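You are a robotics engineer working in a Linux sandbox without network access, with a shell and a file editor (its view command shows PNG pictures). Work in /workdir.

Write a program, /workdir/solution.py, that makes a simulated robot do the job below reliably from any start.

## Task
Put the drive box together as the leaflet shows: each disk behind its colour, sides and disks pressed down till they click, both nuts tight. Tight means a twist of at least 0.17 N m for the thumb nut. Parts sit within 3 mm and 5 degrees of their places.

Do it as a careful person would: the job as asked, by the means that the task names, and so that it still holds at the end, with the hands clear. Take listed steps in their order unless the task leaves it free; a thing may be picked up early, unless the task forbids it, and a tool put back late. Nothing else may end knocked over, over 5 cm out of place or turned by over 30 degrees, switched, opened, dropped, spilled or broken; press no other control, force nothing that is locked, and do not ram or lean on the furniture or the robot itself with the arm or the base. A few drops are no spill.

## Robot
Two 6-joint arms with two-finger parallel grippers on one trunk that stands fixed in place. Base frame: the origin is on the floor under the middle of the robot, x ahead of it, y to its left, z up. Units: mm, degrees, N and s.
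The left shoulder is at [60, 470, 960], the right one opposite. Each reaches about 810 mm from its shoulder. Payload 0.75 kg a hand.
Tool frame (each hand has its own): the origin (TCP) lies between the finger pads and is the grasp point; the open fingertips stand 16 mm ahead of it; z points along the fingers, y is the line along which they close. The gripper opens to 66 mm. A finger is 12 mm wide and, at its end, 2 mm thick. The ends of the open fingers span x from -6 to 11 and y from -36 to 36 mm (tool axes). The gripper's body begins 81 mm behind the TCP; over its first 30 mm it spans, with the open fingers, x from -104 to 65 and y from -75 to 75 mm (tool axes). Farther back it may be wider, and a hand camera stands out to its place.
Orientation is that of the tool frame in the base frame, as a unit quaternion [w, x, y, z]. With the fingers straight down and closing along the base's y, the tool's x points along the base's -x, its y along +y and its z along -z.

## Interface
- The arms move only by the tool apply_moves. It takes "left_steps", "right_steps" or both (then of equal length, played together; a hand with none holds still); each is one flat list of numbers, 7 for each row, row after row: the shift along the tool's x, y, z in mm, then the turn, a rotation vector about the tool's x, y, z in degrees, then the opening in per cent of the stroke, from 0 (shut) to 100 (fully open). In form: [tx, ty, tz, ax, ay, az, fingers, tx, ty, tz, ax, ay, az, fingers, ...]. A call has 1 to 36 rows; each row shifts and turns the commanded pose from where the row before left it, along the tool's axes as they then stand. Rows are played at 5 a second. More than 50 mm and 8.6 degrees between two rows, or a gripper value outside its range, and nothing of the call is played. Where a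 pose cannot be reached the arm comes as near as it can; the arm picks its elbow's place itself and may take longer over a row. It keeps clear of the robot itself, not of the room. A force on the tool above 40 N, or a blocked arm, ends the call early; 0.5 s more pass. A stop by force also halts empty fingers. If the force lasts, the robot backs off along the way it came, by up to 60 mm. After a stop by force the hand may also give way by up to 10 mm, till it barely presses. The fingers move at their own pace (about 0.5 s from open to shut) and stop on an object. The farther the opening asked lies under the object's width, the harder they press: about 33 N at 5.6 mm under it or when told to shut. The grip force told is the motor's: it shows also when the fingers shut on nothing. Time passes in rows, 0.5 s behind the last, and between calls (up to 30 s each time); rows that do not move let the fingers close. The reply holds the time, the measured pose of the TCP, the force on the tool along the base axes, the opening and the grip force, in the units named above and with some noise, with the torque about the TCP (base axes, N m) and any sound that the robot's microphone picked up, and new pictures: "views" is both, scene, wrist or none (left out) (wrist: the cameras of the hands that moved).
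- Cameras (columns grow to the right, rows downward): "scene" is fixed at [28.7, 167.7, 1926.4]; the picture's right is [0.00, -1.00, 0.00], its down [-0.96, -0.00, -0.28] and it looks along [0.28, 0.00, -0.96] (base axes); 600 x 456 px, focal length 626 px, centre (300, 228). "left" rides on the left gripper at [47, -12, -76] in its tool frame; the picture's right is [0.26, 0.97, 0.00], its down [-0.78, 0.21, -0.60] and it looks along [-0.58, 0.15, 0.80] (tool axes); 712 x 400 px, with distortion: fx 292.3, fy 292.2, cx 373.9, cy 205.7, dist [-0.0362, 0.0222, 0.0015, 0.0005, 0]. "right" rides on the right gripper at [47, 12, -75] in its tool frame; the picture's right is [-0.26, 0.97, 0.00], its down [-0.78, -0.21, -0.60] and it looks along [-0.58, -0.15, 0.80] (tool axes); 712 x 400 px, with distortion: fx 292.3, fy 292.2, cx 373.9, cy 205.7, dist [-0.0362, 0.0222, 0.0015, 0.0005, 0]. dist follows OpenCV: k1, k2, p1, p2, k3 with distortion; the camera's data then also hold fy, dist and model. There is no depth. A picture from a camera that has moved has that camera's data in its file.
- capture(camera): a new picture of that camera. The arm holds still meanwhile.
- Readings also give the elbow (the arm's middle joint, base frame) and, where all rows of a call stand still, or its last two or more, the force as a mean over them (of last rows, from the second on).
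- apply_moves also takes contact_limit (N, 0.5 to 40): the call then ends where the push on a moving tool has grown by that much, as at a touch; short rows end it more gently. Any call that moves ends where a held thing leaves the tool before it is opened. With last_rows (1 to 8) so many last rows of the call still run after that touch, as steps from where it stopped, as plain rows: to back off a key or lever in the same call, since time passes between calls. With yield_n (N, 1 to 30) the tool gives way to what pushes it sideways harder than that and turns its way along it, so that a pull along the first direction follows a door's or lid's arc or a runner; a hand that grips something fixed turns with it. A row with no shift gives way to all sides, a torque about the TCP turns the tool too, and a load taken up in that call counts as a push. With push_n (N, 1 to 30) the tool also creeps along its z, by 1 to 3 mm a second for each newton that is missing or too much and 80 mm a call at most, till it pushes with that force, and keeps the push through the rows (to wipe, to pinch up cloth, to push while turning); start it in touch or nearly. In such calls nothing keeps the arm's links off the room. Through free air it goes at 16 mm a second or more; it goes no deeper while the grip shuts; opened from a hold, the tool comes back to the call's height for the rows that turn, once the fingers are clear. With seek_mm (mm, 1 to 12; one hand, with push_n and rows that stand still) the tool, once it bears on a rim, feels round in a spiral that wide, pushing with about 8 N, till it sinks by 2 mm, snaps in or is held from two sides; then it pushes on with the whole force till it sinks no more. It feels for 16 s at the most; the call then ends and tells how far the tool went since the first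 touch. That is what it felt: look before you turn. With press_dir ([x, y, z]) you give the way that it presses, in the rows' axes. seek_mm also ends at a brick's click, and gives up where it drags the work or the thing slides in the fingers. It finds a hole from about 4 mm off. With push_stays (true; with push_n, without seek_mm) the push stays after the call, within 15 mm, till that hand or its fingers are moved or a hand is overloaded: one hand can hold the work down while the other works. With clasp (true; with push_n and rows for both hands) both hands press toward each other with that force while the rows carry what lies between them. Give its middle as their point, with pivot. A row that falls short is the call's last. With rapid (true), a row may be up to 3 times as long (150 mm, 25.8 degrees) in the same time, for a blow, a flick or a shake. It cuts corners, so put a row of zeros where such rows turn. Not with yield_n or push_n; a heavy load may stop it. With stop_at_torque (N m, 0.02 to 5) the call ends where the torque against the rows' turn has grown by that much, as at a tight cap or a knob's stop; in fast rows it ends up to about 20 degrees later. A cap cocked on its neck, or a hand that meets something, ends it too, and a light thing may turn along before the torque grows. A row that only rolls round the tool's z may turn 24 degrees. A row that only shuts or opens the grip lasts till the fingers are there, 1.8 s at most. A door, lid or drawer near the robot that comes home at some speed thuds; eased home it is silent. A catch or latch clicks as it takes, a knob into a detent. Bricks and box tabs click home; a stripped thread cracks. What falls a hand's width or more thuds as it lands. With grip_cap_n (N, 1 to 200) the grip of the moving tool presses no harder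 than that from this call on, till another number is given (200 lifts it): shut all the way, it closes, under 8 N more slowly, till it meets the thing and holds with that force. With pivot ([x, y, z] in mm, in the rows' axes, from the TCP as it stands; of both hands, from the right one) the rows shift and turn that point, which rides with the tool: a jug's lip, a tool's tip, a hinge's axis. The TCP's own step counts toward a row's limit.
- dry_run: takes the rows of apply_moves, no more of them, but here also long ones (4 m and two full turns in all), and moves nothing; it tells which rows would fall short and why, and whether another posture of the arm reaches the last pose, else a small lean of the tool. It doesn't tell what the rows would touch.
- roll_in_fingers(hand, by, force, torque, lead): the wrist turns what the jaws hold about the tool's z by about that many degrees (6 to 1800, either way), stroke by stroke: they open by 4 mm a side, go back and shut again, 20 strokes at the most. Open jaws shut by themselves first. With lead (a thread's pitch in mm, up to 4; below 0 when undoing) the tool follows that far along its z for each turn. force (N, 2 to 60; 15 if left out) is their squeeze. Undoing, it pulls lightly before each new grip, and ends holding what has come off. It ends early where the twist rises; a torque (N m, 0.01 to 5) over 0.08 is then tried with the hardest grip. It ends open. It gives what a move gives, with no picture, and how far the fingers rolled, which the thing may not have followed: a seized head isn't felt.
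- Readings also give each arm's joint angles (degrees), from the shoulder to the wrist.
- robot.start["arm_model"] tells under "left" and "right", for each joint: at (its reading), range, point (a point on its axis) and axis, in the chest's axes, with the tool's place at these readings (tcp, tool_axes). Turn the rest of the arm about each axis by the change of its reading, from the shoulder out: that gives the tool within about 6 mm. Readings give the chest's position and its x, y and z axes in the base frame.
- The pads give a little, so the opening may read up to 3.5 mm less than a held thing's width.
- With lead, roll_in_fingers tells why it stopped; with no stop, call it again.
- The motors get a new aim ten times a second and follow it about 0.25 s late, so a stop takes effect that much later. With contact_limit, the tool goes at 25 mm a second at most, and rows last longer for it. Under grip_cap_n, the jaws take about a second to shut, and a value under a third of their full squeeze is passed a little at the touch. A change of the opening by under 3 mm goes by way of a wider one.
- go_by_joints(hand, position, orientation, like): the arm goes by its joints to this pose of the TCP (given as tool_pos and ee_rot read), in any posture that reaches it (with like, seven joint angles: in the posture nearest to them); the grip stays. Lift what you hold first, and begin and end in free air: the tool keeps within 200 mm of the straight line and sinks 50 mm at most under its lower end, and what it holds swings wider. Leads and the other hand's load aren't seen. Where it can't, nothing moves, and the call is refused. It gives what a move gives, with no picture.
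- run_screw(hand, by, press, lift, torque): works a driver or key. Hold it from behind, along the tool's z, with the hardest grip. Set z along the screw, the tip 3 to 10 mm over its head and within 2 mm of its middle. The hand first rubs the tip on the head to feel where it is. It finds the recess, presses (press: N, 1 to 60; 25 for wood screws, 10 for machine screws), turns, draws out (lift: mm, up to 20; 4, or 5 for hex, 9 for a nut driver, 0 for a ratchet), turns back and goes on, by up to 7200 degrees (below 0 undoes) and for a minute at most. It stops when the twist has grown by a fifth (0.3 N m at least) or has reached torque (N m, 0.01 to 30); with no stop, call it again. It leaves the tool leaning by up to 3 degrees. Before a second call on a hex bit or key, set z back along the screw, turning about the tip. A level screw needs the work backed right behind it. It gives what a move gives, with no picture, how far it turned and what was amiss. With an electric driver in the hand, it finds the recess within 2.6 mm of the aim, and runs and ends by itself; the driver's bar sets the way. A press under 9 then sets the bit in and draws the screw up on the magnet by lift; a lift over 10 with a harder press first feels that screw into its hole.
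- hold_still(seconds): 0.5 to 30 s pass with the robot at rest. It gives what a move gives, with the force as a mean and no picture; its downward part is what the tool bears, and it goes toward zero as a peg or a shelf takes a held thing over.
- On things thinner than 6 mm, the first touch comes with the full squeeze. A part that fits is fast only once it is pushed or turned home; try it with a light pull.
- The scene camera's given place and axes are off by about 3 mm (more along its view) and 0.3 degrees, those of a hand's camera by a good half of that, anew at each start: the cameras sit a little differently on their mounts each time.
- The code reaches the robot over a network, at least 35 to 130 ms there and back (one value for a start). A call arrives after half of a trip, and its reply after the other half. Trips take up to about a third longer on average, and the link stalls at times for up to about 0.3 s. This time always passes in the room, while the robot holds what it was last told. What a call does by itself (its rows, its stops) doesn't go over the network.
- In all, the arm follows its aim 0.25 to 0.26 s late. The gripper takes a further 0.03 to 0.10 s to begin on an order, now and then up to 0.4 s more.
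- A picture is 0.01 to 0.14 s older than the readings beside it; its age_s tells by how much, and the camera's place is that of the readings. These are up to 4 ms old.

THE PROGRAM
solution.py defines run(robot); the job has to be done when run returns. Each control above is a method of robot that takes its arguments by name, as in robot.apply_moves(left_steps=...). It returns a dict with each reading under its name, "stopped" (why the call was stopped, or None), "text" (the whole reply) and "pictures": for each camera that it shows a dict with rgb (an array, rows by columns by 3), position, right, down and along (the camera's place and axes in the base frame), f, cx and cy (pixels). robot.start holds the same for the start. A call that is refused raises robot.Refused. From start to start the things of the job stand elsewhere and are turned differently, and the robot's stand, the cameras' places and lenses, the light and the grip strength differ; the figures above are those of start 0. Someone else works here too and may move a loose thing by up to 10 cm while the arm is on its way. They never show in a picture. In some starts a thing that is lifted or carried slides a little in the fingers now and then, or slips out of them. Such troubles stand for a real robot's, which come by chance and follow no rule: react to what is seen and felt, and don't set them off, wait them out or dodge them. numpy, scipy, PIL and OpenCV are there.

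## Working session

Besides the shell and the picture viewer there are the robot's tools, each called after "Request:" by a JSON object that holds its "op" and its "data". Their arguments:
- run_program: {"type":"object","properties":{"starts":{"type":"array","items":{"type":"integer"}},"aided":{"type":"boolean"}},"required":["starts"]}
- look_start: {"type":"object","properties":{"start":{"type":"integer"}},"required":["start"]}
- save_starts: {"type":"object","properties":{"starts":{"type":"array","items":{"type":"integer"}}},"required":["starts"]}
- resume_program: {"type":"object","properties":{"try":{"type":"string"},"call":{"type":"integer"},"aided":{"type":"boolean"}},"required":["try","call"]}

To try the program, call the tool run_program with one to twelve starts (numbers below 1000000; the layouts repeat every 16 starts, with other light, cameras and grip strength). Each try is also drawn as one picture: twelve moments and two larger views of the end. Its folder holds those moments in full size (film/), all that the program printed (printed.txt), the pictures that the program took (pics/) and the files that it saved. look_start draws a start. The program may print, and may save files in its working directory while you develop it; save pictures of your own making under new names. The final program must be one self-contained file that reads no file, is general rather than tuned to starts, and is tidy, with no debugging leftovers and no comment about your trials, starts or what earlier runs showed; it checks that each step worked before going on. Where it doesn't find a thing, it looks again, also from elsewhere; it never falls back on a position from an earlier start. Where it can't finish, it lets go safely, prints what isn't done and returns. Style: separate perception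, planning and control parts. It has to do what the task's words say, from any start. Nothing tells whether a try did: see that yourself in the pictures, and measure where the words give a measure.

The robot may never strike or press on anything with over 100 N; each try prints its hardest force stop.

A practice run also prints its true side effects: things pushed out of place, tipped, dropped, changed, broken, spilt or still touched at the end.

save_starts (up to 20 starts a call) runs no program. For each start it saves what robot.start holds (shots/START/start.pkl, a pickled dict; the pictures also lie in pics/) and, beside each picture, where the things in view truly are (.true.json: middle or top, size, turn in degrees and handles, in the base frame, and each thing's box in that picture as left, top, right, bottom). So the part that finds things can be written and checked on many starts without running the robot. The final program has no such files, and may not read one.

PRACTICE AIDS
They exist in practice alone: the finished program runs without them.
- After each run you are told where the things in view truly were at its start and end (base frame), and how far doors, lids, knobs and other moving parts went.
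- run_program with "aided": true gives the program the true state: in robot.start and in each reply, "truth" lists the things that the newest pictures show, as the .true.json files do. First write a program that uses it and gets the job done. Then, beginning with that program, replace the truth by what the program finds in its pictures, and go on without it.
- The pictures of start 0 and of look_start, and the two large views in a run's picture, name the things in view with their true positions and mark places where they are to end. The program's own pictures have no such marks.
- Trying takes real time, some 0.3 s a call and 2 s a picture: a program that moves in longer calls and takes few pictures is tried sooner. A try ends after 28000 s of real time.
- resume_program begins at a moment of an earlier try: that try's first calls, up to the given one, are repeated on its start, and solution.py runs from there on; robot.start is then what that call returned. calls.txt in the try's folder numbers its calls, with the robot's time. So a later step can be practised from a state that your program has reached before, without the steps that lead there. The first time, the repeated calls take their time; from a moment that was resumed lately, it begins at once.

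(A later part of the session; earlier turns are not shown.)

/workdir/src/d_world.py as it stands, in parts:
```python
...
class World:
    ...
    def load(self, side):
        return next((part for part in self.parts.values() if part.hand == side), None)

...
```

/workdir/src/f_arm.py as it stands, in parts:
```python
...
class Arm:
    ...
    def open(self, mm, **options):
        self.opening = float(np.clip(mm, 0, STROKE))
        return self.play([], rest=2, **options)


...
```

```bash
cd /workdir; cat src/g_skills.py; cat dev/rec.py dev/e7.py dev/e8.py dev/e9.py dev/sum.py dev/mock.py dev/t2.py dev/vf.py
```

```text
# =====================================================================================================
# Control, part 2: skills
# =====================================================================================================

SEARCH = [(0, 0), (0, 0), (0.5, 0.3), (-0.5, -0.3), (0, 0), (0.3, -0.6), (-0.3, 0.6), (0, 0),
          (1, 0), (-1, 0), (0, 1), (0, -1)]


SWEEP = [(0, 330, 0), (-120, 330, 0), (-130, 120, 0), (-130, -40, 0), (0, -330, 0), (-130, -330, 0), (-130, -200, 0)]


class Crew:
    """Both arms and their cameras."""

    def __init__(self, robot):
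        self.world = World()
        self.planner = Planner(self.world)
        self.link = Link(robot, self.world)
        self.arms = {side: Arm(self.link, side) for side in SIDES}

    def travel(self, arm, joints):
        """Takes an arm to these joint readings by a free way. The other arm makes way if it is idle."""
        other, width = self.arms[OTHER[arm.side]], max(arm.width, arm.opening)
        room = Room(self.world, arm.side)
        crowded = room.clearance(joints, width) < min(18, Room(self.world, arm.side, alone=True).clearance(joints, width))
        way = room.route(arm.joints, joints, width)
        if (crowded or not way) and not self.world.load(other.side) and np.abs(other.joints - parked(other.side)).max() > 5:
            self.take_way(other, Room(self.world, other.side).route(other.joints, parked(other.side), STROKE))
            way = Room(self.world, arm.side).route(arm.joints, joints, width)
        self.take_way(arm, way)

    def take_way(self, arm, way):
        if not way:
            raise Trouble(f'no free way for the {arm.side} arm')
        for stop in way:
            if not arm.swing(stop, rest=3 * (stop is way[-1])):
                raise Trouble(f'the {arm.side} arm was stopped: {self.link.reply["stopped"]}')
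        arm.learn()

    def glide(self, arm, tool, speed=60.0, rest=2):
        if not arm.glide(tool, speed, rest):
            raise Trouble(f'the {arm.side} arm was stopped: {self.link.reply["stopped"]}')

    def look(self, arm):
        return self.world.see(arm.side, self.link.picture(arm.side))

    def take_viewpoint(self, arm, *wish, avoid=()):
        arm.opening = STROKE
        for joints in itertools.islice(self.planner.viewpoints(arm.side, *wish, avoid), 4):
            if Room(self.world, arm.side).route(arm.joints, joints, STROKE):
                self.travel(arm, joints)
                return True
        return False

    def get_ready(self):
        for arm in self.arms.values():
            arm.set_aim()
            arm.swing(parked(arm.side), rest=2)
        self.world.find_board(self.link.picture('scene'))
        for side, wishes in CALIBRATION_VIEWS.items():
            arm = self.arms[side]
            for wish in wishes:
                if self.take_viewpoint(arm, *wish):
                    picture = self.link.picture(side)
                    self.world.see_fingers(side, picture)
                    self.world.see(side, picture)
            if side == 'right':
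                self.travel(arm, parked(side))

    def find(self, part):
        """Finds a loose part: from close by where the scene camera seems to show it, then all over the place."""
        for arm in self.arms.values():
            self.travel(arm, parked(arm.side))
        guesses = self.world.guesses(part, self.world.overview(self.link.picture('scene')))
        targets = [place[:3, 3] for likeness, place in guesses[:4] if likeness > 1.0]
        for target in targets + SWEEP[::1 if part.name == 'lid' else -1]:
            side = min(SIDES, key=lambda side: np.linalg.norm(self.world.calibration.shoulder(side)[:3, 3] - target))
            arm = self.arms['left' if target[1] > -260 else side]
            if (self.take_viewpoint(arm, target, 260 if part.name == 'lid' else 180, self.planner.bearing(arm.side, target), 0)
                    and self.world.spot(part, self.look(arm))):
                return
        raise Trouble(f'the {part.name} is not to be seen')

    def close_on(self, arm, part, grip):
        """Shuts the fingers on a part and notes how it sits in them."""
        place = self.world.place(part)
        arm.open(0)
        if not grip.width - 4.5 < arm.width < grip.width + 2:
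            raise Trouble(f'the fingers shut to {arm.width} mm on the {part.name}')
        x, _, z, _, swing, _ = to_step(inv(arm.tool @ pose(PAD)) @ place @ grip.tool @ pose(PAD))
        held = pose(PAD) @ from_step([x, 0, z, 0, swing, 0]) @ pose(-PAD) @ inv(grip.tool)
        part.put(held, seen_as(pose(-PAD) @ held, spread((0.5, 0.3, 0.5), (1, 0.5, 0.7))), arm.side)

    def take(self, arm, part, grip):
        arm.opening = STROKE
        self.travel(arm, arm.joints_at(part.pose @ grip.tool @ STAND_OFF))
        part.doubt = part.doubt + spread(1, 1)
        part.landmark = False
        if self.world.measure(part, self.look(arm)) < World.GOOD_FIT:
            raise Trouble(f'the {part.name} is not where it was')
        arm.opening = grip.width + WIDE_GAP
        goal = part.pose @ grip.tool
        self.glide(arm, goal @ shift(z=-28))
        arm.learn()
        self.glide(arm, goal, 30)
        arm.settle(goal, (1, 1, 1.5, 1, 1, 1))
        self.close_on(arm, part, grip)
        self.glide(arm, shift(z=part.lift) @ goal, 30)
        arm.learn()

    def hand_over(self, part):
        """Passes a part to the other hand, and returns that hand's grip."""
        giver, taker = self.arms[part.hand], self.arms[OTHER[part.hand]]
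        options = self.planner.taking_over(taker.side, part)
        grips = beside(inv(part.pose), options)
        place = self.planner.meeting(part, grips[0][1]) if grips else None
        if place is None:
            raise Trouble(f'the {part.name} cannot be handed over')
        grip = grips[0][1]
        self.travel(giver, giver.joints_at(place @ inv(part.pose)))
        taker.opening = STROKE
        self.travel(taker, taker.joints_at(self.world.place(part) @ grip.tool @ ASIDE[taker.side]))
        self.inspect(giver, part, None)
        part.doubt = part.doubt + spread(1.5, 0.7)
        if self.world.measure(part, self.look(taker)) < World.GOOD_FIT:
            raise Trouble(f'the {taker.side} hand does not see the {part.name}')
        goal = self.world.place(part) @ grip.tool
        taker.opening = grip.width + WIDE_GAP
        self.glide(taker, goal, 35)
        taker.settle(goal, (1, 1, 1.5, 1, 1, 1))
        self.close_on(taker, part, grip)
        giver.open(grip.width + WIDE_GAP + 6)
        self.glide(giver, giver.tool @ ASIDE[giver.side])
        return grip

    def inspect(self, arm, part, watcher):
        """Measures how a part sits in the fingers, by that hand's camera and by the watching hand's."""
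        down = np.r_[-arm.tool[2, :3] * (1, 0, 1), 0, 0, 0]
        slide = spread((1.2, 0.05, 1.2), (0.2, 3, 0.2)) + 4 ** 2 * np.outer(down, down)
        part.doubt = part.doubt + seen_as(pose(-PAD) @ part.pose, slide)
        sights = [self.look(each) for each in (watcher, arm) if each]
        return max(self.world.measure(part, sight) for sight in sights)

    def height(self, part):
        return (inv(part.seat) @ self.world.place(part))[2, 3]

    def enter(self, arm, part, watcher):
        """Gets the foot of a held part into its slot."""
        depth = min(part.rim, 8)
        for count, (x, y) in enumerate(SEARCH):
            if count % 4 == 0:
                self.inspect(arm, part, watcher)
            hover = shift(x, y, part.rim + 3.5) @ part.seat @ inv(part.pose)
            self.glide(arm, hover, 20)
            arm.settle(hover, (0.5, 0.5, 1.8, 0.6, 0.6, 0.35), part.pose[:3, 3])
            self.glide(arm, shift(z=-3.5 - depth) @ hover, 12, rest=3)
            if self.height(part) < part.rim - depth / 2:
                return
        raise Trouble(f'the {part.name} does not go into its slot')

    def fetch(self, part):
        side, grip = self.planner.first_grip(part)
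        self.take(self.arms[side], part, grip)
        for _ in range(5):
            drop = self.planner.drop(part.hand, part, inv(part.pose), grip.width)
            if drop < np.inf:
                return self.arms[part.hand], grip, drop
            grip = self.hand_over(part)
        raise Trouble(f'no grip on the {part.name} lets a hand put it in')

    def insert(self, part):
        arm, grip, drop = self.fetch(part)
        watcher = self.arms[OTHER[arm.side]]

        def tool_at(height):
            return shift(z=height) @ part.seat @ inv(part.pose)

        self.travel(arm, raised(arm.joints_at(tool_at(part.rim + HOVER)), 22))
        self.take_viewpoint(watcher, apply(part.seat, (0, 0, part.rim + 15)), 280, 50 if arm.side == 'left' else -70, 30,
                            avoid=self.world.calibration.bodies(arm.side, arm.joints_at(tool_at(0)), STROKE))
        self.inspect(arm, part, watcher)
        self.glide(arm, tool_at(part.rim + 10), 30)
        arm.learn()
        heard = len(self.link.sounds)
        self.enter(arm, part, watcher)
        if part.rim > 20:
            self.glide(arm, tool_at(part.rim - 30), 30)
            self.glide(arm, tool_at(max(drop, 6)), 40)
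        self.glide(arm, tool_at(drop), 15)
        clicks = 'disk' in part.name or 'panel' in part.name
        if clicks and not drop:
            self.push_home(arm, tool_at(0), heard)
        arm.open(grip.width + NARROW_GAP)
        away = tool_at(drop + 35)
        part.put(part.seat, spread((0.5, 0.5, 3), 1))
        self.glide(arm, away, 40)
        if clicks and len(self.link.sounds) == heard:
            self.press(arm, part, heard)
        arm.open(STROKE)
        for each in (arm, watcher):
            self.world.measure(part, self.look(each))
        part.landmark = True

    def push_home(self, arm, tool, heard):
        for newtons in (5, 10, 16, 22, 27):
            if len(self.link.sounds) == heard:
                arm.push(tool, newtons)
        arm.push(tool, 0)

    def press(self, arm, part, heard):
        """Presses a part down with the shut fingertips."""
        tool = self.planner.pressing(arm.side, part)
        arm.opening = 0
        self.travel(arm, arm.joints_at(shift(z=30) @ tool))
        self.glide(arm, shift(z=11) @ tool, 30)
        arm.settle(shift(z=11) @ tool, (1, 1, 2, 2, 2, 2))
        self.push_home(arm, tool, heard)
        self.glide(arm, shift(z=40) @ tool)


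import pickle,time,os,traceback
np.set_printoptions(precision=2,suppress=True,linewidth=200)
LOG=[];ARMS={}
_call=Link.call
def _rec(self,name,**a):
    r=_call(self,name,**a);d=dict(r);d['call']=name;d['args']={k:v for k,v in a.items() if 'steps' not in k};LOG.append(d);return r
Link.call=_rec
_play=Arm.play
def _p(self,aims,rest=0,**o):
    r=_play(self,aims,rest,**o);LOG[-1].update(side=self.side,aim=self.aim.copy(),q=self.joints.copy(),sense=self.sense.copy(),tool=self.tool,tag=TAG[0]);return r
Arm.play=_p
TAG=['']
FITS=[];VERB=[True]
def say(*a):
    s=' '.join(str(x) for x in a).replace(', ',' ');open('trace.txt','a').write(f'[{len(LOG)-1+BASE[0]}] '+s+'\n')
BASE=[0]
_fit=Fit.__init__
def _f(self,view,group,frame,cov,hiders=()):
    _fit(self,view,group,frame,cov,hiders)
    if self.count>=12: FITS.append(dict(call=view.call,cam=view.cam,n=len(group),points=apply(self.frame@inv(self._last),self.outline.points),found=self.found,score=self.score,frame=self.frame))
Fit.__init__=_f
_ref=Fit._refine
def _r(self,*a): self._last=self.frame;_ref(self,*a)
Fit._refine=_r
_view=View.__init__
def _v(self,p):
    _view(self,p);self.call,self.cam=next(((i+BASE[0],c) for i in range(len(LOG)-1,-1,-1) for c,x in LOG[i].get('pictures',{}).items() if x is p),(-1,''))
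View.__init__=_v
_see=World.see
def _s(self,side,*a,**k):
    T=self.tool(side);S=_see(self,side,*a,**k);say('see',side,round(S.score,2),to_step(inv(T)@self.tool(side))[:3].round(1).tolist());return S
World.see=_s
_BT=[np.eye(4)]
def BT(sight):
    for t in LOG[sight.view.call-BASE[0]].get('truth',[]):
        if t['name']=='drive box base': _BT[0]=pose((*t['centre'][:2],752),rot(z=wrap(t['yaw']+90,180)))
    return _BT[0]
_meas=World.measure
def _m(self,part,sight,*a,**k):
    T=part.pose;r=_meas(self,part,sight,*a,**k)
    try:
        est=apply(BT(sight)@self.place(part),(part.shape.low*(1,1,0)+part.shape.high)/2)
        tr=sorted([(np.round(t['centre']-est,1).tolist(),t['tilt']) for t in LOG[sight.view.call-BASE[0]].get('truth',[]) if part.name.split()[-1 if 'nut' in part.name else 0] in t['name'] and 'job' not in t['name']],key=lambda t:np.linalg.norm(t[0]))
        say('measure',part.name,sight.camera[0],sight.view.call,round(r,2),FITS[-1]['found'].size,'step',to_step(inv(T)@part.pose).round(1).tolist(),'off',to_step(inv(part.seat)@self.place(part)).round(1).tolist(),*tr[:1])
    except Exception as e: say('dbg',repr(e))
    return r
World.measure=_m
_call2=Link.call
def _c(self,name,**a):
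    n=len(self.sounds);r=_call2(self,name,**a)
    if len(self.sounds)>n: say('SOUND',self.sounds[n:])
    if r['stopped']: say('STOPPED',r['stopped'])
    if 'out of reach' in r['text']: say('REACH')
    for s in SIDES:
        if s+'_steps' in a:
            held=[p for p in self.world.parts.values() if p.hand==s];T=self.world.tool(s)
            say(' mv',s[0],*([to_step(inv(p.seat)@self.world.place(p)).round(1).tolist() for p in held] or ['tip',apply(T,FINGERTIP).round(1).tolist()]),'w',r[s+'_width'],'F',np.round(r[s+'_contact_force']).astype(int).tolist(),'Mz',r[s+'_moment'][2])
    return r
Link.call=_c
def checkpoint(c,name):
    r=c.link.robot;rep=c.link.reply;c.link.robot=c.link.reply=None
    st=dict(call=len(LOG)-1+BASE[0],cal=c.world.calibration.__dict__,parts={n:{k:v for k,v in p.__dict__.items() if k!='shape'} for n,p in c.world.parts.items()},arms={s:{k:v for k,v in a.__dict__.items() if k not in('link','world')} for s,a in c.arms.items()})
    c.link.robot=r;c.link.reply=rep;pickle.dump(st,open(f'cp_{st["call"]}.pkl','wb'));say('CHECKPOINT',name,max(l.get('time_s',0) for l in LOG),c.world.calibration.state[:4])
def restore(c,path):
    st=pickle.load(open(path,'rb'));BASE[0]=st['call'];c.world.calibration.__dict__.update(st['cal'])
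    for n,d in st['parts'].items(): c.world.parts[n].__dict__.update({k:v for k,v in d.items() if k in('pose','doubt','hand','landmark','placed','clicked')})
    for s,d in st['arms'].items(): c.arms[s].__dict__.update(d)
def finish():
    for l in LOG:
        for p in l.get('pictures',{}).values(): p['png']=cv2.imencode('.png',np.asarray(p.pop('rgb'),np.uint8))[1]
    pickle.dump([{}]*BASE[0]+LOG,open('log.pkl','wb'));pickle.dump(FITS,open('fits.pkl','wb'))

def run(robot):
    LOG.append(dict(robot.start));c=Crew(robot);W=c.world
    try:
        c.get_ready();checkpoint(c,'ready')
        for part in list(W.parts.values())[:10]:
            c.insert(part);checkpoint(c,part.name+' in')
    except Trouble as e: print(e)
    except Exception: traceback.print_exc()
    finally: finish()

def run(robot):
    LOG.append(dict(robot.start));c=Crew(robot);W=c.world;P=c.planner
    try:
        restore(c,'/workdir/runs/011_start0/cp_346.pkl');c.link.call('hold_still',seconds=.5);a=c.arms['left']
        for p in list(W.parts.values())[3:10]: p.pose=p.seat
        for p in list(W.parts.values())[1:7]:
            say('NOTE press',p.name);c.press(a,p,len(c.link.sounds))
        lid=W.parts['lid'];c.find(lid);g=top_grips(lid)[0]
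        lid.pose=max((lid.pose,lid.pose@turn(z=180)),key=lambda T:-abs(a.joints_at(T@g.tool)[5]))
        c.insert(lid);checkpoint(c,'lid in')
        nut=W.parts['left nut'];c.find(nut)
        nut.pose=pose(nut.pose[:3,3],rot(z=P.bearing('left',nut.pose[:3,3])))
        g=next(g for g in top_grips(nut) if P.can_take('left',nut,g));hi,lo=P.stroke('left',nut,g);say('NOTE',g.pitch,hi,lo)
        c.take(a,nut,g);nut.seat=nut.seat@turn(z=hi)
        c.travel(a,a.joints_at(shift(z=35)@nut.seat@inv(nut.pose)));c.inspect(a,nut,None);checkpoint(c,'nut over')
    except Trouble as e: print(e)
    except Exception: traceback.print_exc()
    finally: finish()

def run(robot):
    LOG.append(dict(robot.start));c=Crew(robot);W=c.world;P=c.planner
    def tr(): c.look(r);say('NOTE',[(t['centre'],t['yaw'],t['tilt']) for t in LOG[-1]['truth'] if 'nut' in t['name']][:1])
    try:
        restore(c,'/workdir/runs/012_start0/cp_442.pkl');c.link.call('hold_still',seconds=.5);a=c.arms['left'];r=c.arms['right']
        W.parts['lid'].landmark=False
        nut=W.parts['left nut'];g=top_grips(nut)[0];nut.pose=inv(g.tool);nut.doubt=spread(.3,.5);hi,lo=133,-170
        at=lambda h,y:nut.seat@shift(z=h)@turn(z=y)@inv(nut.pose)
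        c.take_viewpoint(r,nut.seat[:3,3]+(0,0,15),200,60,60);c.inspect(a,nut,r)
        c.glide(a,at(14,hi),20);a.learn();c.inspect(a,nut,r);a.settle(at(12,hi),(.35,.35,1.5,.6,.6,2),nut.pose[:3,3],8)
        for h in(9,7,5,3): c.glide(a,at(h,hi),12,rest=3)
        tr();checkpoint(c,'nut on')
        for y0 in (hi,hi-100,hi-200):
            h=c.height(nut)-2.5
            a.follow([a.joints_at(at(h,y)) for y in np.linspace(y0,y0-100,14)[1:]],rest=2,stop_at_torque=.25)
        tr();h=c.height(nut)
        for dh in(0,2,4,6,0): c.glide(a,at(h+dh,hi-300))
        a.open(32);tr()
    except Trouble as e: print(e)
    except Exception: traceback.print_exc()
    finally: finish()
# sum.py run-prefix: compact overview of traces
import glob,sys,re
for d in sorted(glob.glob(f'/workdir/runs/{sys.argv[1]}*')):
    out=[];sc=[];se=[];ev=[]
    for l in open(d+'/trace.txt'):
        w=l.split()
        if len(w)<2: continue
        if w[1]=='measure': sc.append(float(re.search(r' [lrs] \d+ ([\d.]+)',l)[1]))
        elif w[1]=='see': se.append(float(w[3]))
        elif w[1] in('SOUND','STOPPED','REACH','TROUBLE','NOTE'): ev.append(w[0]+' '.join(w[1+(w[1]=='SOUND'):])[:90].replace("['",'').replace("']",''))
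        elif w[1]=='CHECKPOINT':
            out.append(f"{w[2][:5]}{w[0]} m{min(sc,default=1):.2f} see0:{se.count(0)}/{len(se)} {' '.join(ev)}");sc=[];se=[];ev=[]
    print(d.split('/')[-1],' | '.join(out),'END',' '.join(ev))
# kinematic mock: perfect arms, no vision; reports planning failures and the least clearance
exec(open('/workdir/dev/all.py').read())
class R: start={};Refused=KeyError
STAT=dict(rows=0,calls=0,low=[])
def _play(self,aims,rest=0,**o):
    W=self.world;STAT['calls']+=1;STAT['rows']+=len(aims)+rest
    room=Room(W,self.side,ignore=[p for p in W.parts.values() if p.name==CUR[0]])
    W.width[self.side]=max(self.opening,GW[0])
    for q in aims:
        q=q+self.lag(q,self.sense)
        if slack(q)<-3: STAT['low'].append(('LIMIT',self.side,q.round()))
        c=room.clearance(q,W.width[self.side])
        if c<2: STAT['low'].append((self.side,round(c,1),[f'{f.name}:{f.lineno}' for f in __import__('traceback').extract_stack() if 'g_sk' in f.filename or 'h_job' in f.filename][-3:-1]))
        W.joints[self.side]=q
    self.aim=W.joints[self.side];return True
CUR=[''];GW=[9.]
Arm.play=_play;Arm.lag=lambda s,j,x:np.zeros(6);Arm.learn=Arm.set_aim=lambda s:None
def _push(s,tool,n,*a,**k): s.link.sounds.append('snap');return s.play([s.joints_at(tool)])
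Arm.push=_push
_co=Crew.close_on
def co(s,arm,part,grip,*a,**k): GW[0]=grip.width;return _co(s,arm,part,grip,*a,**k)
Crew.close_on=co
Link.picture=lambda s,c:None;World.see=lambda s,*a:Sight(a[0],None,None,1.);World.measure=lambda s,*a:1.;World.see_fingers=lambda *a:True
def crew(bx,by):
    c=Crew(R);W=c.world;W.calibration.set_board(shift(bx,by,752));World.find_board=lambda *a:Sight('scene',None,None,1.)
    for s in SIDES: W.joints[s]=parked(s);W.width[s]=66
    return c
# vf.py run scale cols call[:crop] ... ; prefix call with r for raw (no overlay)
exec(open('/workdir/dev/all.py').read())
L=load(sys.argv[1]);F=pickle.load(open(folder(sys.argv[1])+'/fits.pkl','rb'));ims=[]
for f in sys.argv[4:]:
    crop=None
    if ':' in f: f,crop=f.split(':');crop=list(map(int,crop.split(',')))
    raw=f[0]=='r';i=int(f.lstrip('r'));cam=list(L[i]['pictures'])[0];v=View(L[i]['pictures'][cam])
    fs=[x for x in F if x['call']==i and not raw]
    ims.append(overlay(v,[(x['points'],x['found'],(0,255,0) if k==0 else (255,255,0)) for k,x in enumerate(fs)],float(sys.argv[2]),cam!='scene',f'{i} {cam} '+' '.join('%.2f'%x['score'] for x in fs),crop))
tile(ims,int(sys.argv[3]))cat: dev/t2.py: No such file or directory
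```

```bash
cd /workdir; ls runs | tr '\n' ' '; ls; cat t2.py; cat dev/all.py dev/mk.sh; python3 - <<'E'
import glob,re,pickle
import numpy as np
for d in sorted(glob.glob('runs/0*')):
    try: T=open(d+'/trace.txt').read().split('\n')
    except: continue
    out=[]
    for l in T:
        m=re.match(r'\[(\d+)\] measure (.*?) ([lrs]) \d+ ([\d.]+) .*?step \[(.*?)\]',l)
        if m:
            s=np.array(m[5].split(),float)
            if abs(s[2])>2.5 or abs(s[4])>2.5 or abs(s[3])>2.5: out.append(f'{m[2][:5]}@{m[1]}:{s[2]}/{s[3]}/{s[4]}')
    print(d[5:],' '.join(out))
L=pickle.load(open('runs/011_start0/log.pkl','rb'))
print([(i,l['heard'],l['call']) for i,l in enumerate(L) if l.get('heard')])
print([l['text'] for l in L if l.get('heard')][0])
E
```

```text
002_start7 003_start0 004_start11 005_start1 006_start1 007_start16 007_start2 007_start5 008_start2 009_start2 010_start0 010_start3 010_start5 010_start6 010_start8 011_start0 011_start3 011_start5 011_start8 012_start0 013_start0 014_start0 __pycache__
dev
pics
runs
shots
solution.py
src
start0
t1.py
t2.py
t3.py
t4.py
t5.py
t6.py
t7.py
t8.py
t9.py
exec(open('dev/mock.py').read())
for b in((420,225),(420,125),(470,125),(520,125),(520,175),(470,175),(370,125),(470,225)):
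    c=crew(*b);c.get_ready();print('==',b);t=time.time()
    for p in list(c.world.parts.values())[:10]:
        CUR[0]=p.name;STAT['low']=[]
        try: c.insert(p)
        except Trouble as e: print(p.name,'TROUBLE',e);p.put(p.seat,p.doubt)
        if STAT['low']: print(p.name,STAT['low'][:4])
    print(STAT['calls'],STAT['rows']/5,round(time.time()-t));STAT.update(rows=0,calls=0)
import glob
for f in sorted(glob.glob('/workdir/src/[a-z]_*.py'))+['/workdir/dev/dbg.py']: exec(compile(open(f).read(),f,'exec'))
cd /workdir; cat src/[a-z]_*.py dev/rec.py dev/$1.py > solution.py; python3 -m py_compile solution.py
009_start2 
010_start0 
010_start3 
010_start5 
010_start6 
010_start8 
011_start0 rear @60:-3.9/1.9/0.1 yello@164:-5.0/0.3/-0.1 contr@270:-2.6/0.2/3.2 contr@287:3.6/0.1/1.2 filte@313:3.1/0.6/1.3 filte@314:4.7/0.2/-0.8 fan@323:-4.0/-0.2/-1.1 fan@333:-4.5/-0.4/3.2 fan@345:3.4/0.9/0.7
011_start3 contr@299:5.5/0.0/0.7 filte@335:5.2/0.1/0.0 filte@336:2.6/0.1/-0.6 fan@365:-2.7/0.7/2.9 fan@366:2.9/-0.5/-0.3 fan@399:13.8/0.6/-0.0
011_start5 red d@136:1.2/0.6/-2.9 yello@193:-2.6/0.2/1.9 blue @340:6.1/0.2/-0.7 blue @341:-3.1/0.0/-0.2
011_start8 contr@304:5.0/-0.0/0.8 filte@340:4.2/0.5/0.1 fan@366:4.5/1.0/3.2 fan@374:2.2/-0.0/-2.9 fan@387:-5.7/0.0/-0.8 fan@402:12.6/0.9/0.4
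012_start0 lid@403:4.5/1.1/1.3 lid@403:3.3/0.5/0.7 lid@415:-6.7/-1.3/-1.8 left @442:-2.9/1.5/-5.0
013_start0 
014_start0 left @446:4.8/0.0/0.9 left @449:-10.9/-0.0/-1.6
[(71, 'snap', 'apply_moves'), (100, 'snap', 'apply_moves'), (146, 'snap', 'apply_moves'), (173, 'snap', 'apply_moves'), (211, 'snap', 'apply_moves'), (253, 'snap', 'apply_moves'), (310, 'pop', 'apply_moves')]
time_s: 132.2
left_tool_pos: [455.3, 238.0, 876.1]
left_ee_rot: [0.01, 0.722, 0.691, -0.009]
left_contact_force: [4.4, -1.8, 2.6]
left_mean force: [3.3, -1.6, 1.42]
left_moment: [-0.03, 0.26, 0.06]
left_width: 6.2
left_grip_force: 32.8
left_joint angles: [29.9, 25.8, 0.0, 89.4, 1.3, 64.0, -63.2]
left_elbow: [220.1, 378.0, 1204.1]
right_tool_pos: [353.1, 131.7, 917.5]
right_ee_rot: [0.233, -0.413, 0.875, 0.104]
right_contact_force: [-3.9, -6.2, -1.3]
right_mean force: [-2.78, -6.9, -0.46]
right_moment: [0.06, -0.06, 0.0]
right_width: 65.9
right_grip_force: 0.1
right_joint angles: [66.5, 52.8, 0.0, 37.8, -9.5, 61.5, 18.4]
right_elbow: [170.3, -217.9, 1094.1]
left joints allow a turn about the tool's z of: [110.0, -230.0]
chest position: [0.1, 0.1, 960.0]
chest axes: [[1.0, 0.0, 0.0], [0.0, 1.0, 0.0], [0.0, 0.0, 1.0]]
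heard: snap
```

View /workdir/start0/pics/000_scene.png

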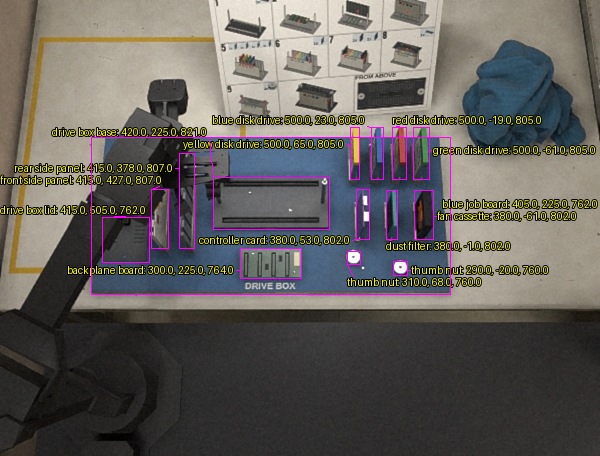

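```bash
cd /workdir; grep -E '^\[(29[0-9]|30[0-9]|31[0-4])\]' runs/011_start0/trace.txt | cut -c1-170; grep -E '^\[(40[0-9]|41[0-9]|42[0-9]|43[0-9])\]' runs/012_start0/trace.txt | grep -v ' see ' | cut -c1-170
```

```text
[290]  mv l tip [-13.0 -53.2 185.9] w 65.9 F [0 0 -5]
[291]  mv l tip [-61.1 -226.3 134.7] w 65.9 F [-6 11 -1]
[292] see left 0.68 [0.1 0.3 0.0]
[292] measure filter l 292 0.8 166 step [-0.3 -0.1 -1.3 -0.2 0.3 0.1] off [-40.3 -304.1 -15.3 -0.2 0.3 0.1] ([0.1 -0.1 1.3] 0)
[293]  mv l tip [-54.3 -224.3 110.9] w 20.3 F [1 -3 3]
[294]  mv l tip [-50.4 -226.0 83.1] w 20.3 F [0 0 2]
[295]  mv l tip [-50.4 -225.9 82.9] w 4.7 F [-2 3 4]
[296]  mv l [-40.2 -303.6 37.1 -0.2 0.2 0.3] w 4.7 F [0 -1 -5]
[297]  mv l [-52.6 -280.7 145.7 -2.7 -1.5 1.3] w 4.7 F [1 -2 -4]
[298]  mv l [1.3 -0.8 146.6 -0.2 -0.2 -0.1] w 4.7 F [7 -4 2]
[299]  mv r tip [-124.3 -38.2 190.7] w 65.9 F [-4 -9 1]
[300] see right 0.79 [-0.2 0.2 -0.0]
[301] see left 0.78 [-0.0 -0.1 -0.0]
[301] measure filter r 300 0.94 148 step [1.3 0.8 1.3 0.3 -0.5 -0.3] off [2.0 -0.0 148.0 -0.0 -0.7 -0.3] ([-0.4 -0.0 -0.0] 1)
[301] measure filter l 301 0.68 147 step [-0.1 0.5 -0.0 0.3 0.1 0.4] off [2.0 0.5 148.0 0.3 -0.6 0.0] ([-0.4 -0.2 0.0] 1)
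[302]  mv l [1.7 -0.0 120.7 0.0 -0.4 0.1] w 4.7 F [1 0 3]
[303] see right 0.79 [-0.1 0.0 0.0]
[304] see left 0.77 [-0.0 -0.1 0.0]
[304] measure filter r 303 0.92 147 step [0.3 -0.3 0.1 -0.2 -0.2 -0.3] off [2.1 -0.4 120.8 -0.1 -0.5 -0.2] ([-0.6 -0.7 0.2] 1)
[304] measure filter l 304 0.7 147 step [0.3 0.3 -0.0 0.2 -0.2 0.3] off [2.4 -0.1 120.8 0.0 -0.8 0.1] ([-0.7 -0.9 0.2] 1)
[305]  mv l [0.4 -0.4 114.1 -0.1 -0.3 0.1] w 4.7 F [0 -1 4]
[306]  mv l [0.8 0.7 104.2 0.1 -0.3 0.1] w 4.7 F [2 0 2]
[307]  mv l [0.8 0.2 80.3 -0.1 -0.1 0.1] w 4.7 F [0 -1 3]
[308]  mv l [1.2 0.4 8.2 0.1 -0.1 -0.1] w 4.7 F [2 0 5]
[309]  mv l [1.8 -0.1 8.0 -0.0 -0.3 -0.0] w 4.7 F [-1 1 10]
[310] SOUND ['pop']
[310]  mv l [2.0 -2.0 8.6 -0.1 -0.4 -0.3] w 9.8 F [2 -1 0]
[311]  mv l tip [-10.6 78.4 136.4] w 9.8 F [0 0 -4]
[312]  mv l tip [-10.4 78.3 136.9] w 65.9 F [2 -2 -4]
[313] see left 0.75 [-0.1 0.1 -0.0]
[313] measure filter l 313 0.71 146 step [0.2 0.8 3.1 0.6 1.3 0.3] off [0.2 0.8 3.1 0.6 1.3 0.3] ([-0.3 -1.3 4.9] 0)
[314] see right 0.78 [-0.0 0.2 0.1]
[314] measure filter r 314 0.82 25 step [-0.1 -0.1 4.7 0.2 -0.8 -0.0] off [0.2 0.6 7.8 0.8 0.5 0.3] ([0.3 -1.0 0.2] 0)
[314] CHECKPOINT filter in 584.9 [421.29 225.19 752.25   0.06]
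[400]  mv r tip [-114.4 -694.3 260.2] w 65.9 F [4 0 0] Mz 0.01
[402]  mv l tip [-52.9 256.5 143.5] w 65.9 F [0 1 2] Mz -0.05
[403] measure lid l 403 0.74 261 step [-0.2 2.2 4.5 1.1 1.3 0.2] off [-4.7 279.8 -123.0 -0.1 1.9 90.2] ([-1.5 -0.0 -2.0] 0)
[403] measure lid l 403 0.51 326 step [0.1 -1.5 3.3 0.5 0.7 -0.0] off [31.5 280.1 -124.2 -0.2 1.0 90.0] ([-37.6 -0.3 -0.8] 0)
[403] measure lid l 403 0.41 189 step [0.0 0.0 0.0 0.0 0.0 0.0] off [30.0 252.5 -127.5 0.0 0.0 90.0] ([-36.0 27.5 2.5] 0)
[404]  mv l tip [-3.9 280.8 56.8] w 65.9 F [-5 -1 3] Mz -0.07
[405] measure lid l 405 0.66 317 step [-0.1 -0.0 0.8 0.2 -0.2 0.1] off [-4.6 279.7 -122.2 0.2 1.9 90.3] ([-1.6 0.1 -2.8] 0)
[406]  mv l tip [-2.2 280.2 35.8] w 28.1 F [0 0 3] Mz -0.07
[407]  mv l tip [-3.3 279.9 9.0] w 28.1 F [2 1 4] Mz -0.1
[408]  mv l tip [-4.0 279.9 8.8] w 28.1 F [1 0 -2] Mz -0.03
[409]  mv l tip [-4.2 279.8 8.9] w 15.2 F [-2 0 0] Mz -0.01
[410]  mv l [-5.0 279.7 -63.9 0.1 1.8 90.6] w 15.2 F [0 0 -7] Mz 0.05
[411]  mv l [-6.0 279.3 13.8 0.0 1.9 90.5] w 15.2 F [1 -1 -6] Mz 0.04
[412]  mv l [0.1 -0.3 47.6 -0.1 0.1 -0.1] w 15.2 F [-8 6 -3] Mz 0.01
[413]  mv r tip [-115.7 -105.2 239.3] w 65.9 F [-4 -10 -1] Mz -0.02
[415] measure lid r 414 0.7 253 step [0.2 0.8 -6.7 -1.3 -1.8 -1.3] off [0.7 0.0 41.2 -1.3 -1.7 -1.6] ([-0.4 -1.3 -0.2] 2)
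[415] measure lid l 415 0.72 204 step [-0.5 -0.4 -0.1 -0.0 0.4 0.3] off [0.2 -0.4 41.1 -1.3 -1.2 -1.3] ([0.0 -0.8 -0.1] 2)
[416]  mv l [-0.9 0.5 22.8 0.1 0.0 -0.1] w 15.2 F [-1 0 0] Mz 0.01
[418] measure lid r 417 0.67 260 step [0.1 0.3 0.3 -0.0 -0.3 -0.2] off [-1.0 0.7 23.0 0.1 -0.3 -0.3] ([0.0 -0.7 -1.0] 1)
[418] measure lid l 418 0.7 204 step [-0.1 -0.3 -0.3 0.0 0.3 0.2] off [-1.1 0.4 22.7 0.1 0.1 -0.1] ([0.1 -0.4 -0.7] 1)
[419]  mv l [-0.9 -0.0 16.8 0.2 0.1 -0.1] w 15.2 F [2 -1 1] Mz -0.02
[420]  mv l [-0.4 -0.1 16.7 0.1 0.1 0.1] w 15.2 F [1 0 -3] Mz 0.01
[421]  mv l [0.0 -0.6 5.0 0.1 0.1 -0.4] w 15.2 F [0 0 2] Mz -0.11
[422]  mv l [-0.2 -0.3 0.4 0.1 0.1 -0.3] w 15.2 F [1 -1 3] Mz -0.05
[423]  mv l [-0.2 -0.3 0.3 0.1 0.1 -0.2] w 18.3 F [0 0 0] Mz -0.01
[424]  mv l tip [1.3 -1.9 172.8] w 18.3 F [0 0 -5] Mz -0.01
[425]  mv l tip [1.4 -1.8 173.7] w 65.5 F [2 -1 -4] Mz 0.0
[426] measure lid l 426 0.74 324 step [0.3 -0.6 0.2 0.3 0.8 0.6] off [0.3 -0.6 0.2 0.3 0.8 0.6] ([-0.4 -0.3 -0.2] 0)
[427] measure lid r 427 0.81 273 step [-0.0 0.1 -0.3 -0.2 -0.5 -0.1] off [0.3 -0.5 -0.0 0.1 0.3 0.5] ([-0.3 -0.5 0.0] 0)
[427] CHECKPOINT lid in 786.1 [421.79 225.05 752.15   0.08]
[428]  mv l tip [-114.6 304.9 262.6] w 65.5 F [4 1 1] Mz -0.02
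[429]  mv r tip [-114.4 -694.6 263.1] w 65.9 F [6 0 1] Mz 0.03
[431]  mv l tip [-130.0 -134.9 158.0] w 65.5 F [-3 7 1] Mz 0.0
[432]  mv l tip [-122.9 -146.1 62.2] w 65.5 F [-4 7 2] Mz -0.02
[433] measure left nut l 433 0.39 43 step [0.0 0.0 0.0 0.0 0.0 0.0] off [-105.0 -260.0 -139.5 0.0 0.0 0.0] ([-6.0 3.0 12.0] 0)
[433] measure left nut l 433 0.77 64 step [0.0 0.6 0.1 -0.0 -0.1 0.0] off [-110.0 -256.9 -127.4 -0.0 -0.1 0.0] ([-1.0 -0.1 -0.2] 0)
[433] measure left nut l 433 0.68 13 step [-2.3 -0.7 -0.1 -0.0 -0.0 -0.0] off [125.2 -368.2 -127.6 -0.0 -0.0 -0.0] ([-256.2 23.2 0.1] 0)
[433] measure left nut l 433 0.0 13 step [0.0 0.0 0.0 0.0 0.0 0.0] off [152.5 -380.0 -139.5 0.0 0.0 0.0] ([-283.5 35.0 12.0] 0)
[433] NOTE 0 133.08513688149293 -176.91486311850707
[434]  mv l tip [-108.2 -156.3 53.8] w 65.5 F [-4 7 0] Mz 0.0
[435] measure left nut l 435 0.78 73 step [0.2 -0.0 0.4 0.1 -0.4 0.1] off [-109.9 -257.1 -127.0 -0.1 -0.4 -58.0] ([-1.1 0.0 -0.5] 0)
[436]  mv l tip [-108.7 -157.2 32.4] w 37.8 F [2 -2 4] Mz 0.02
[437]  mv l tip [-109.6 -157.4 4.3] w 37.8 F [1 -2 4] Mz 0.02
[438]  mv l tip [-109.8 -157.3 4.1] w 22.2 F [3 -3 6] Mz 0.04
[439]  mv l [-109.7 -257.1 -76.8 0.1 -0.4 -57.8] w 22.2 F [0 -2 -5] Mz -0.04
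```

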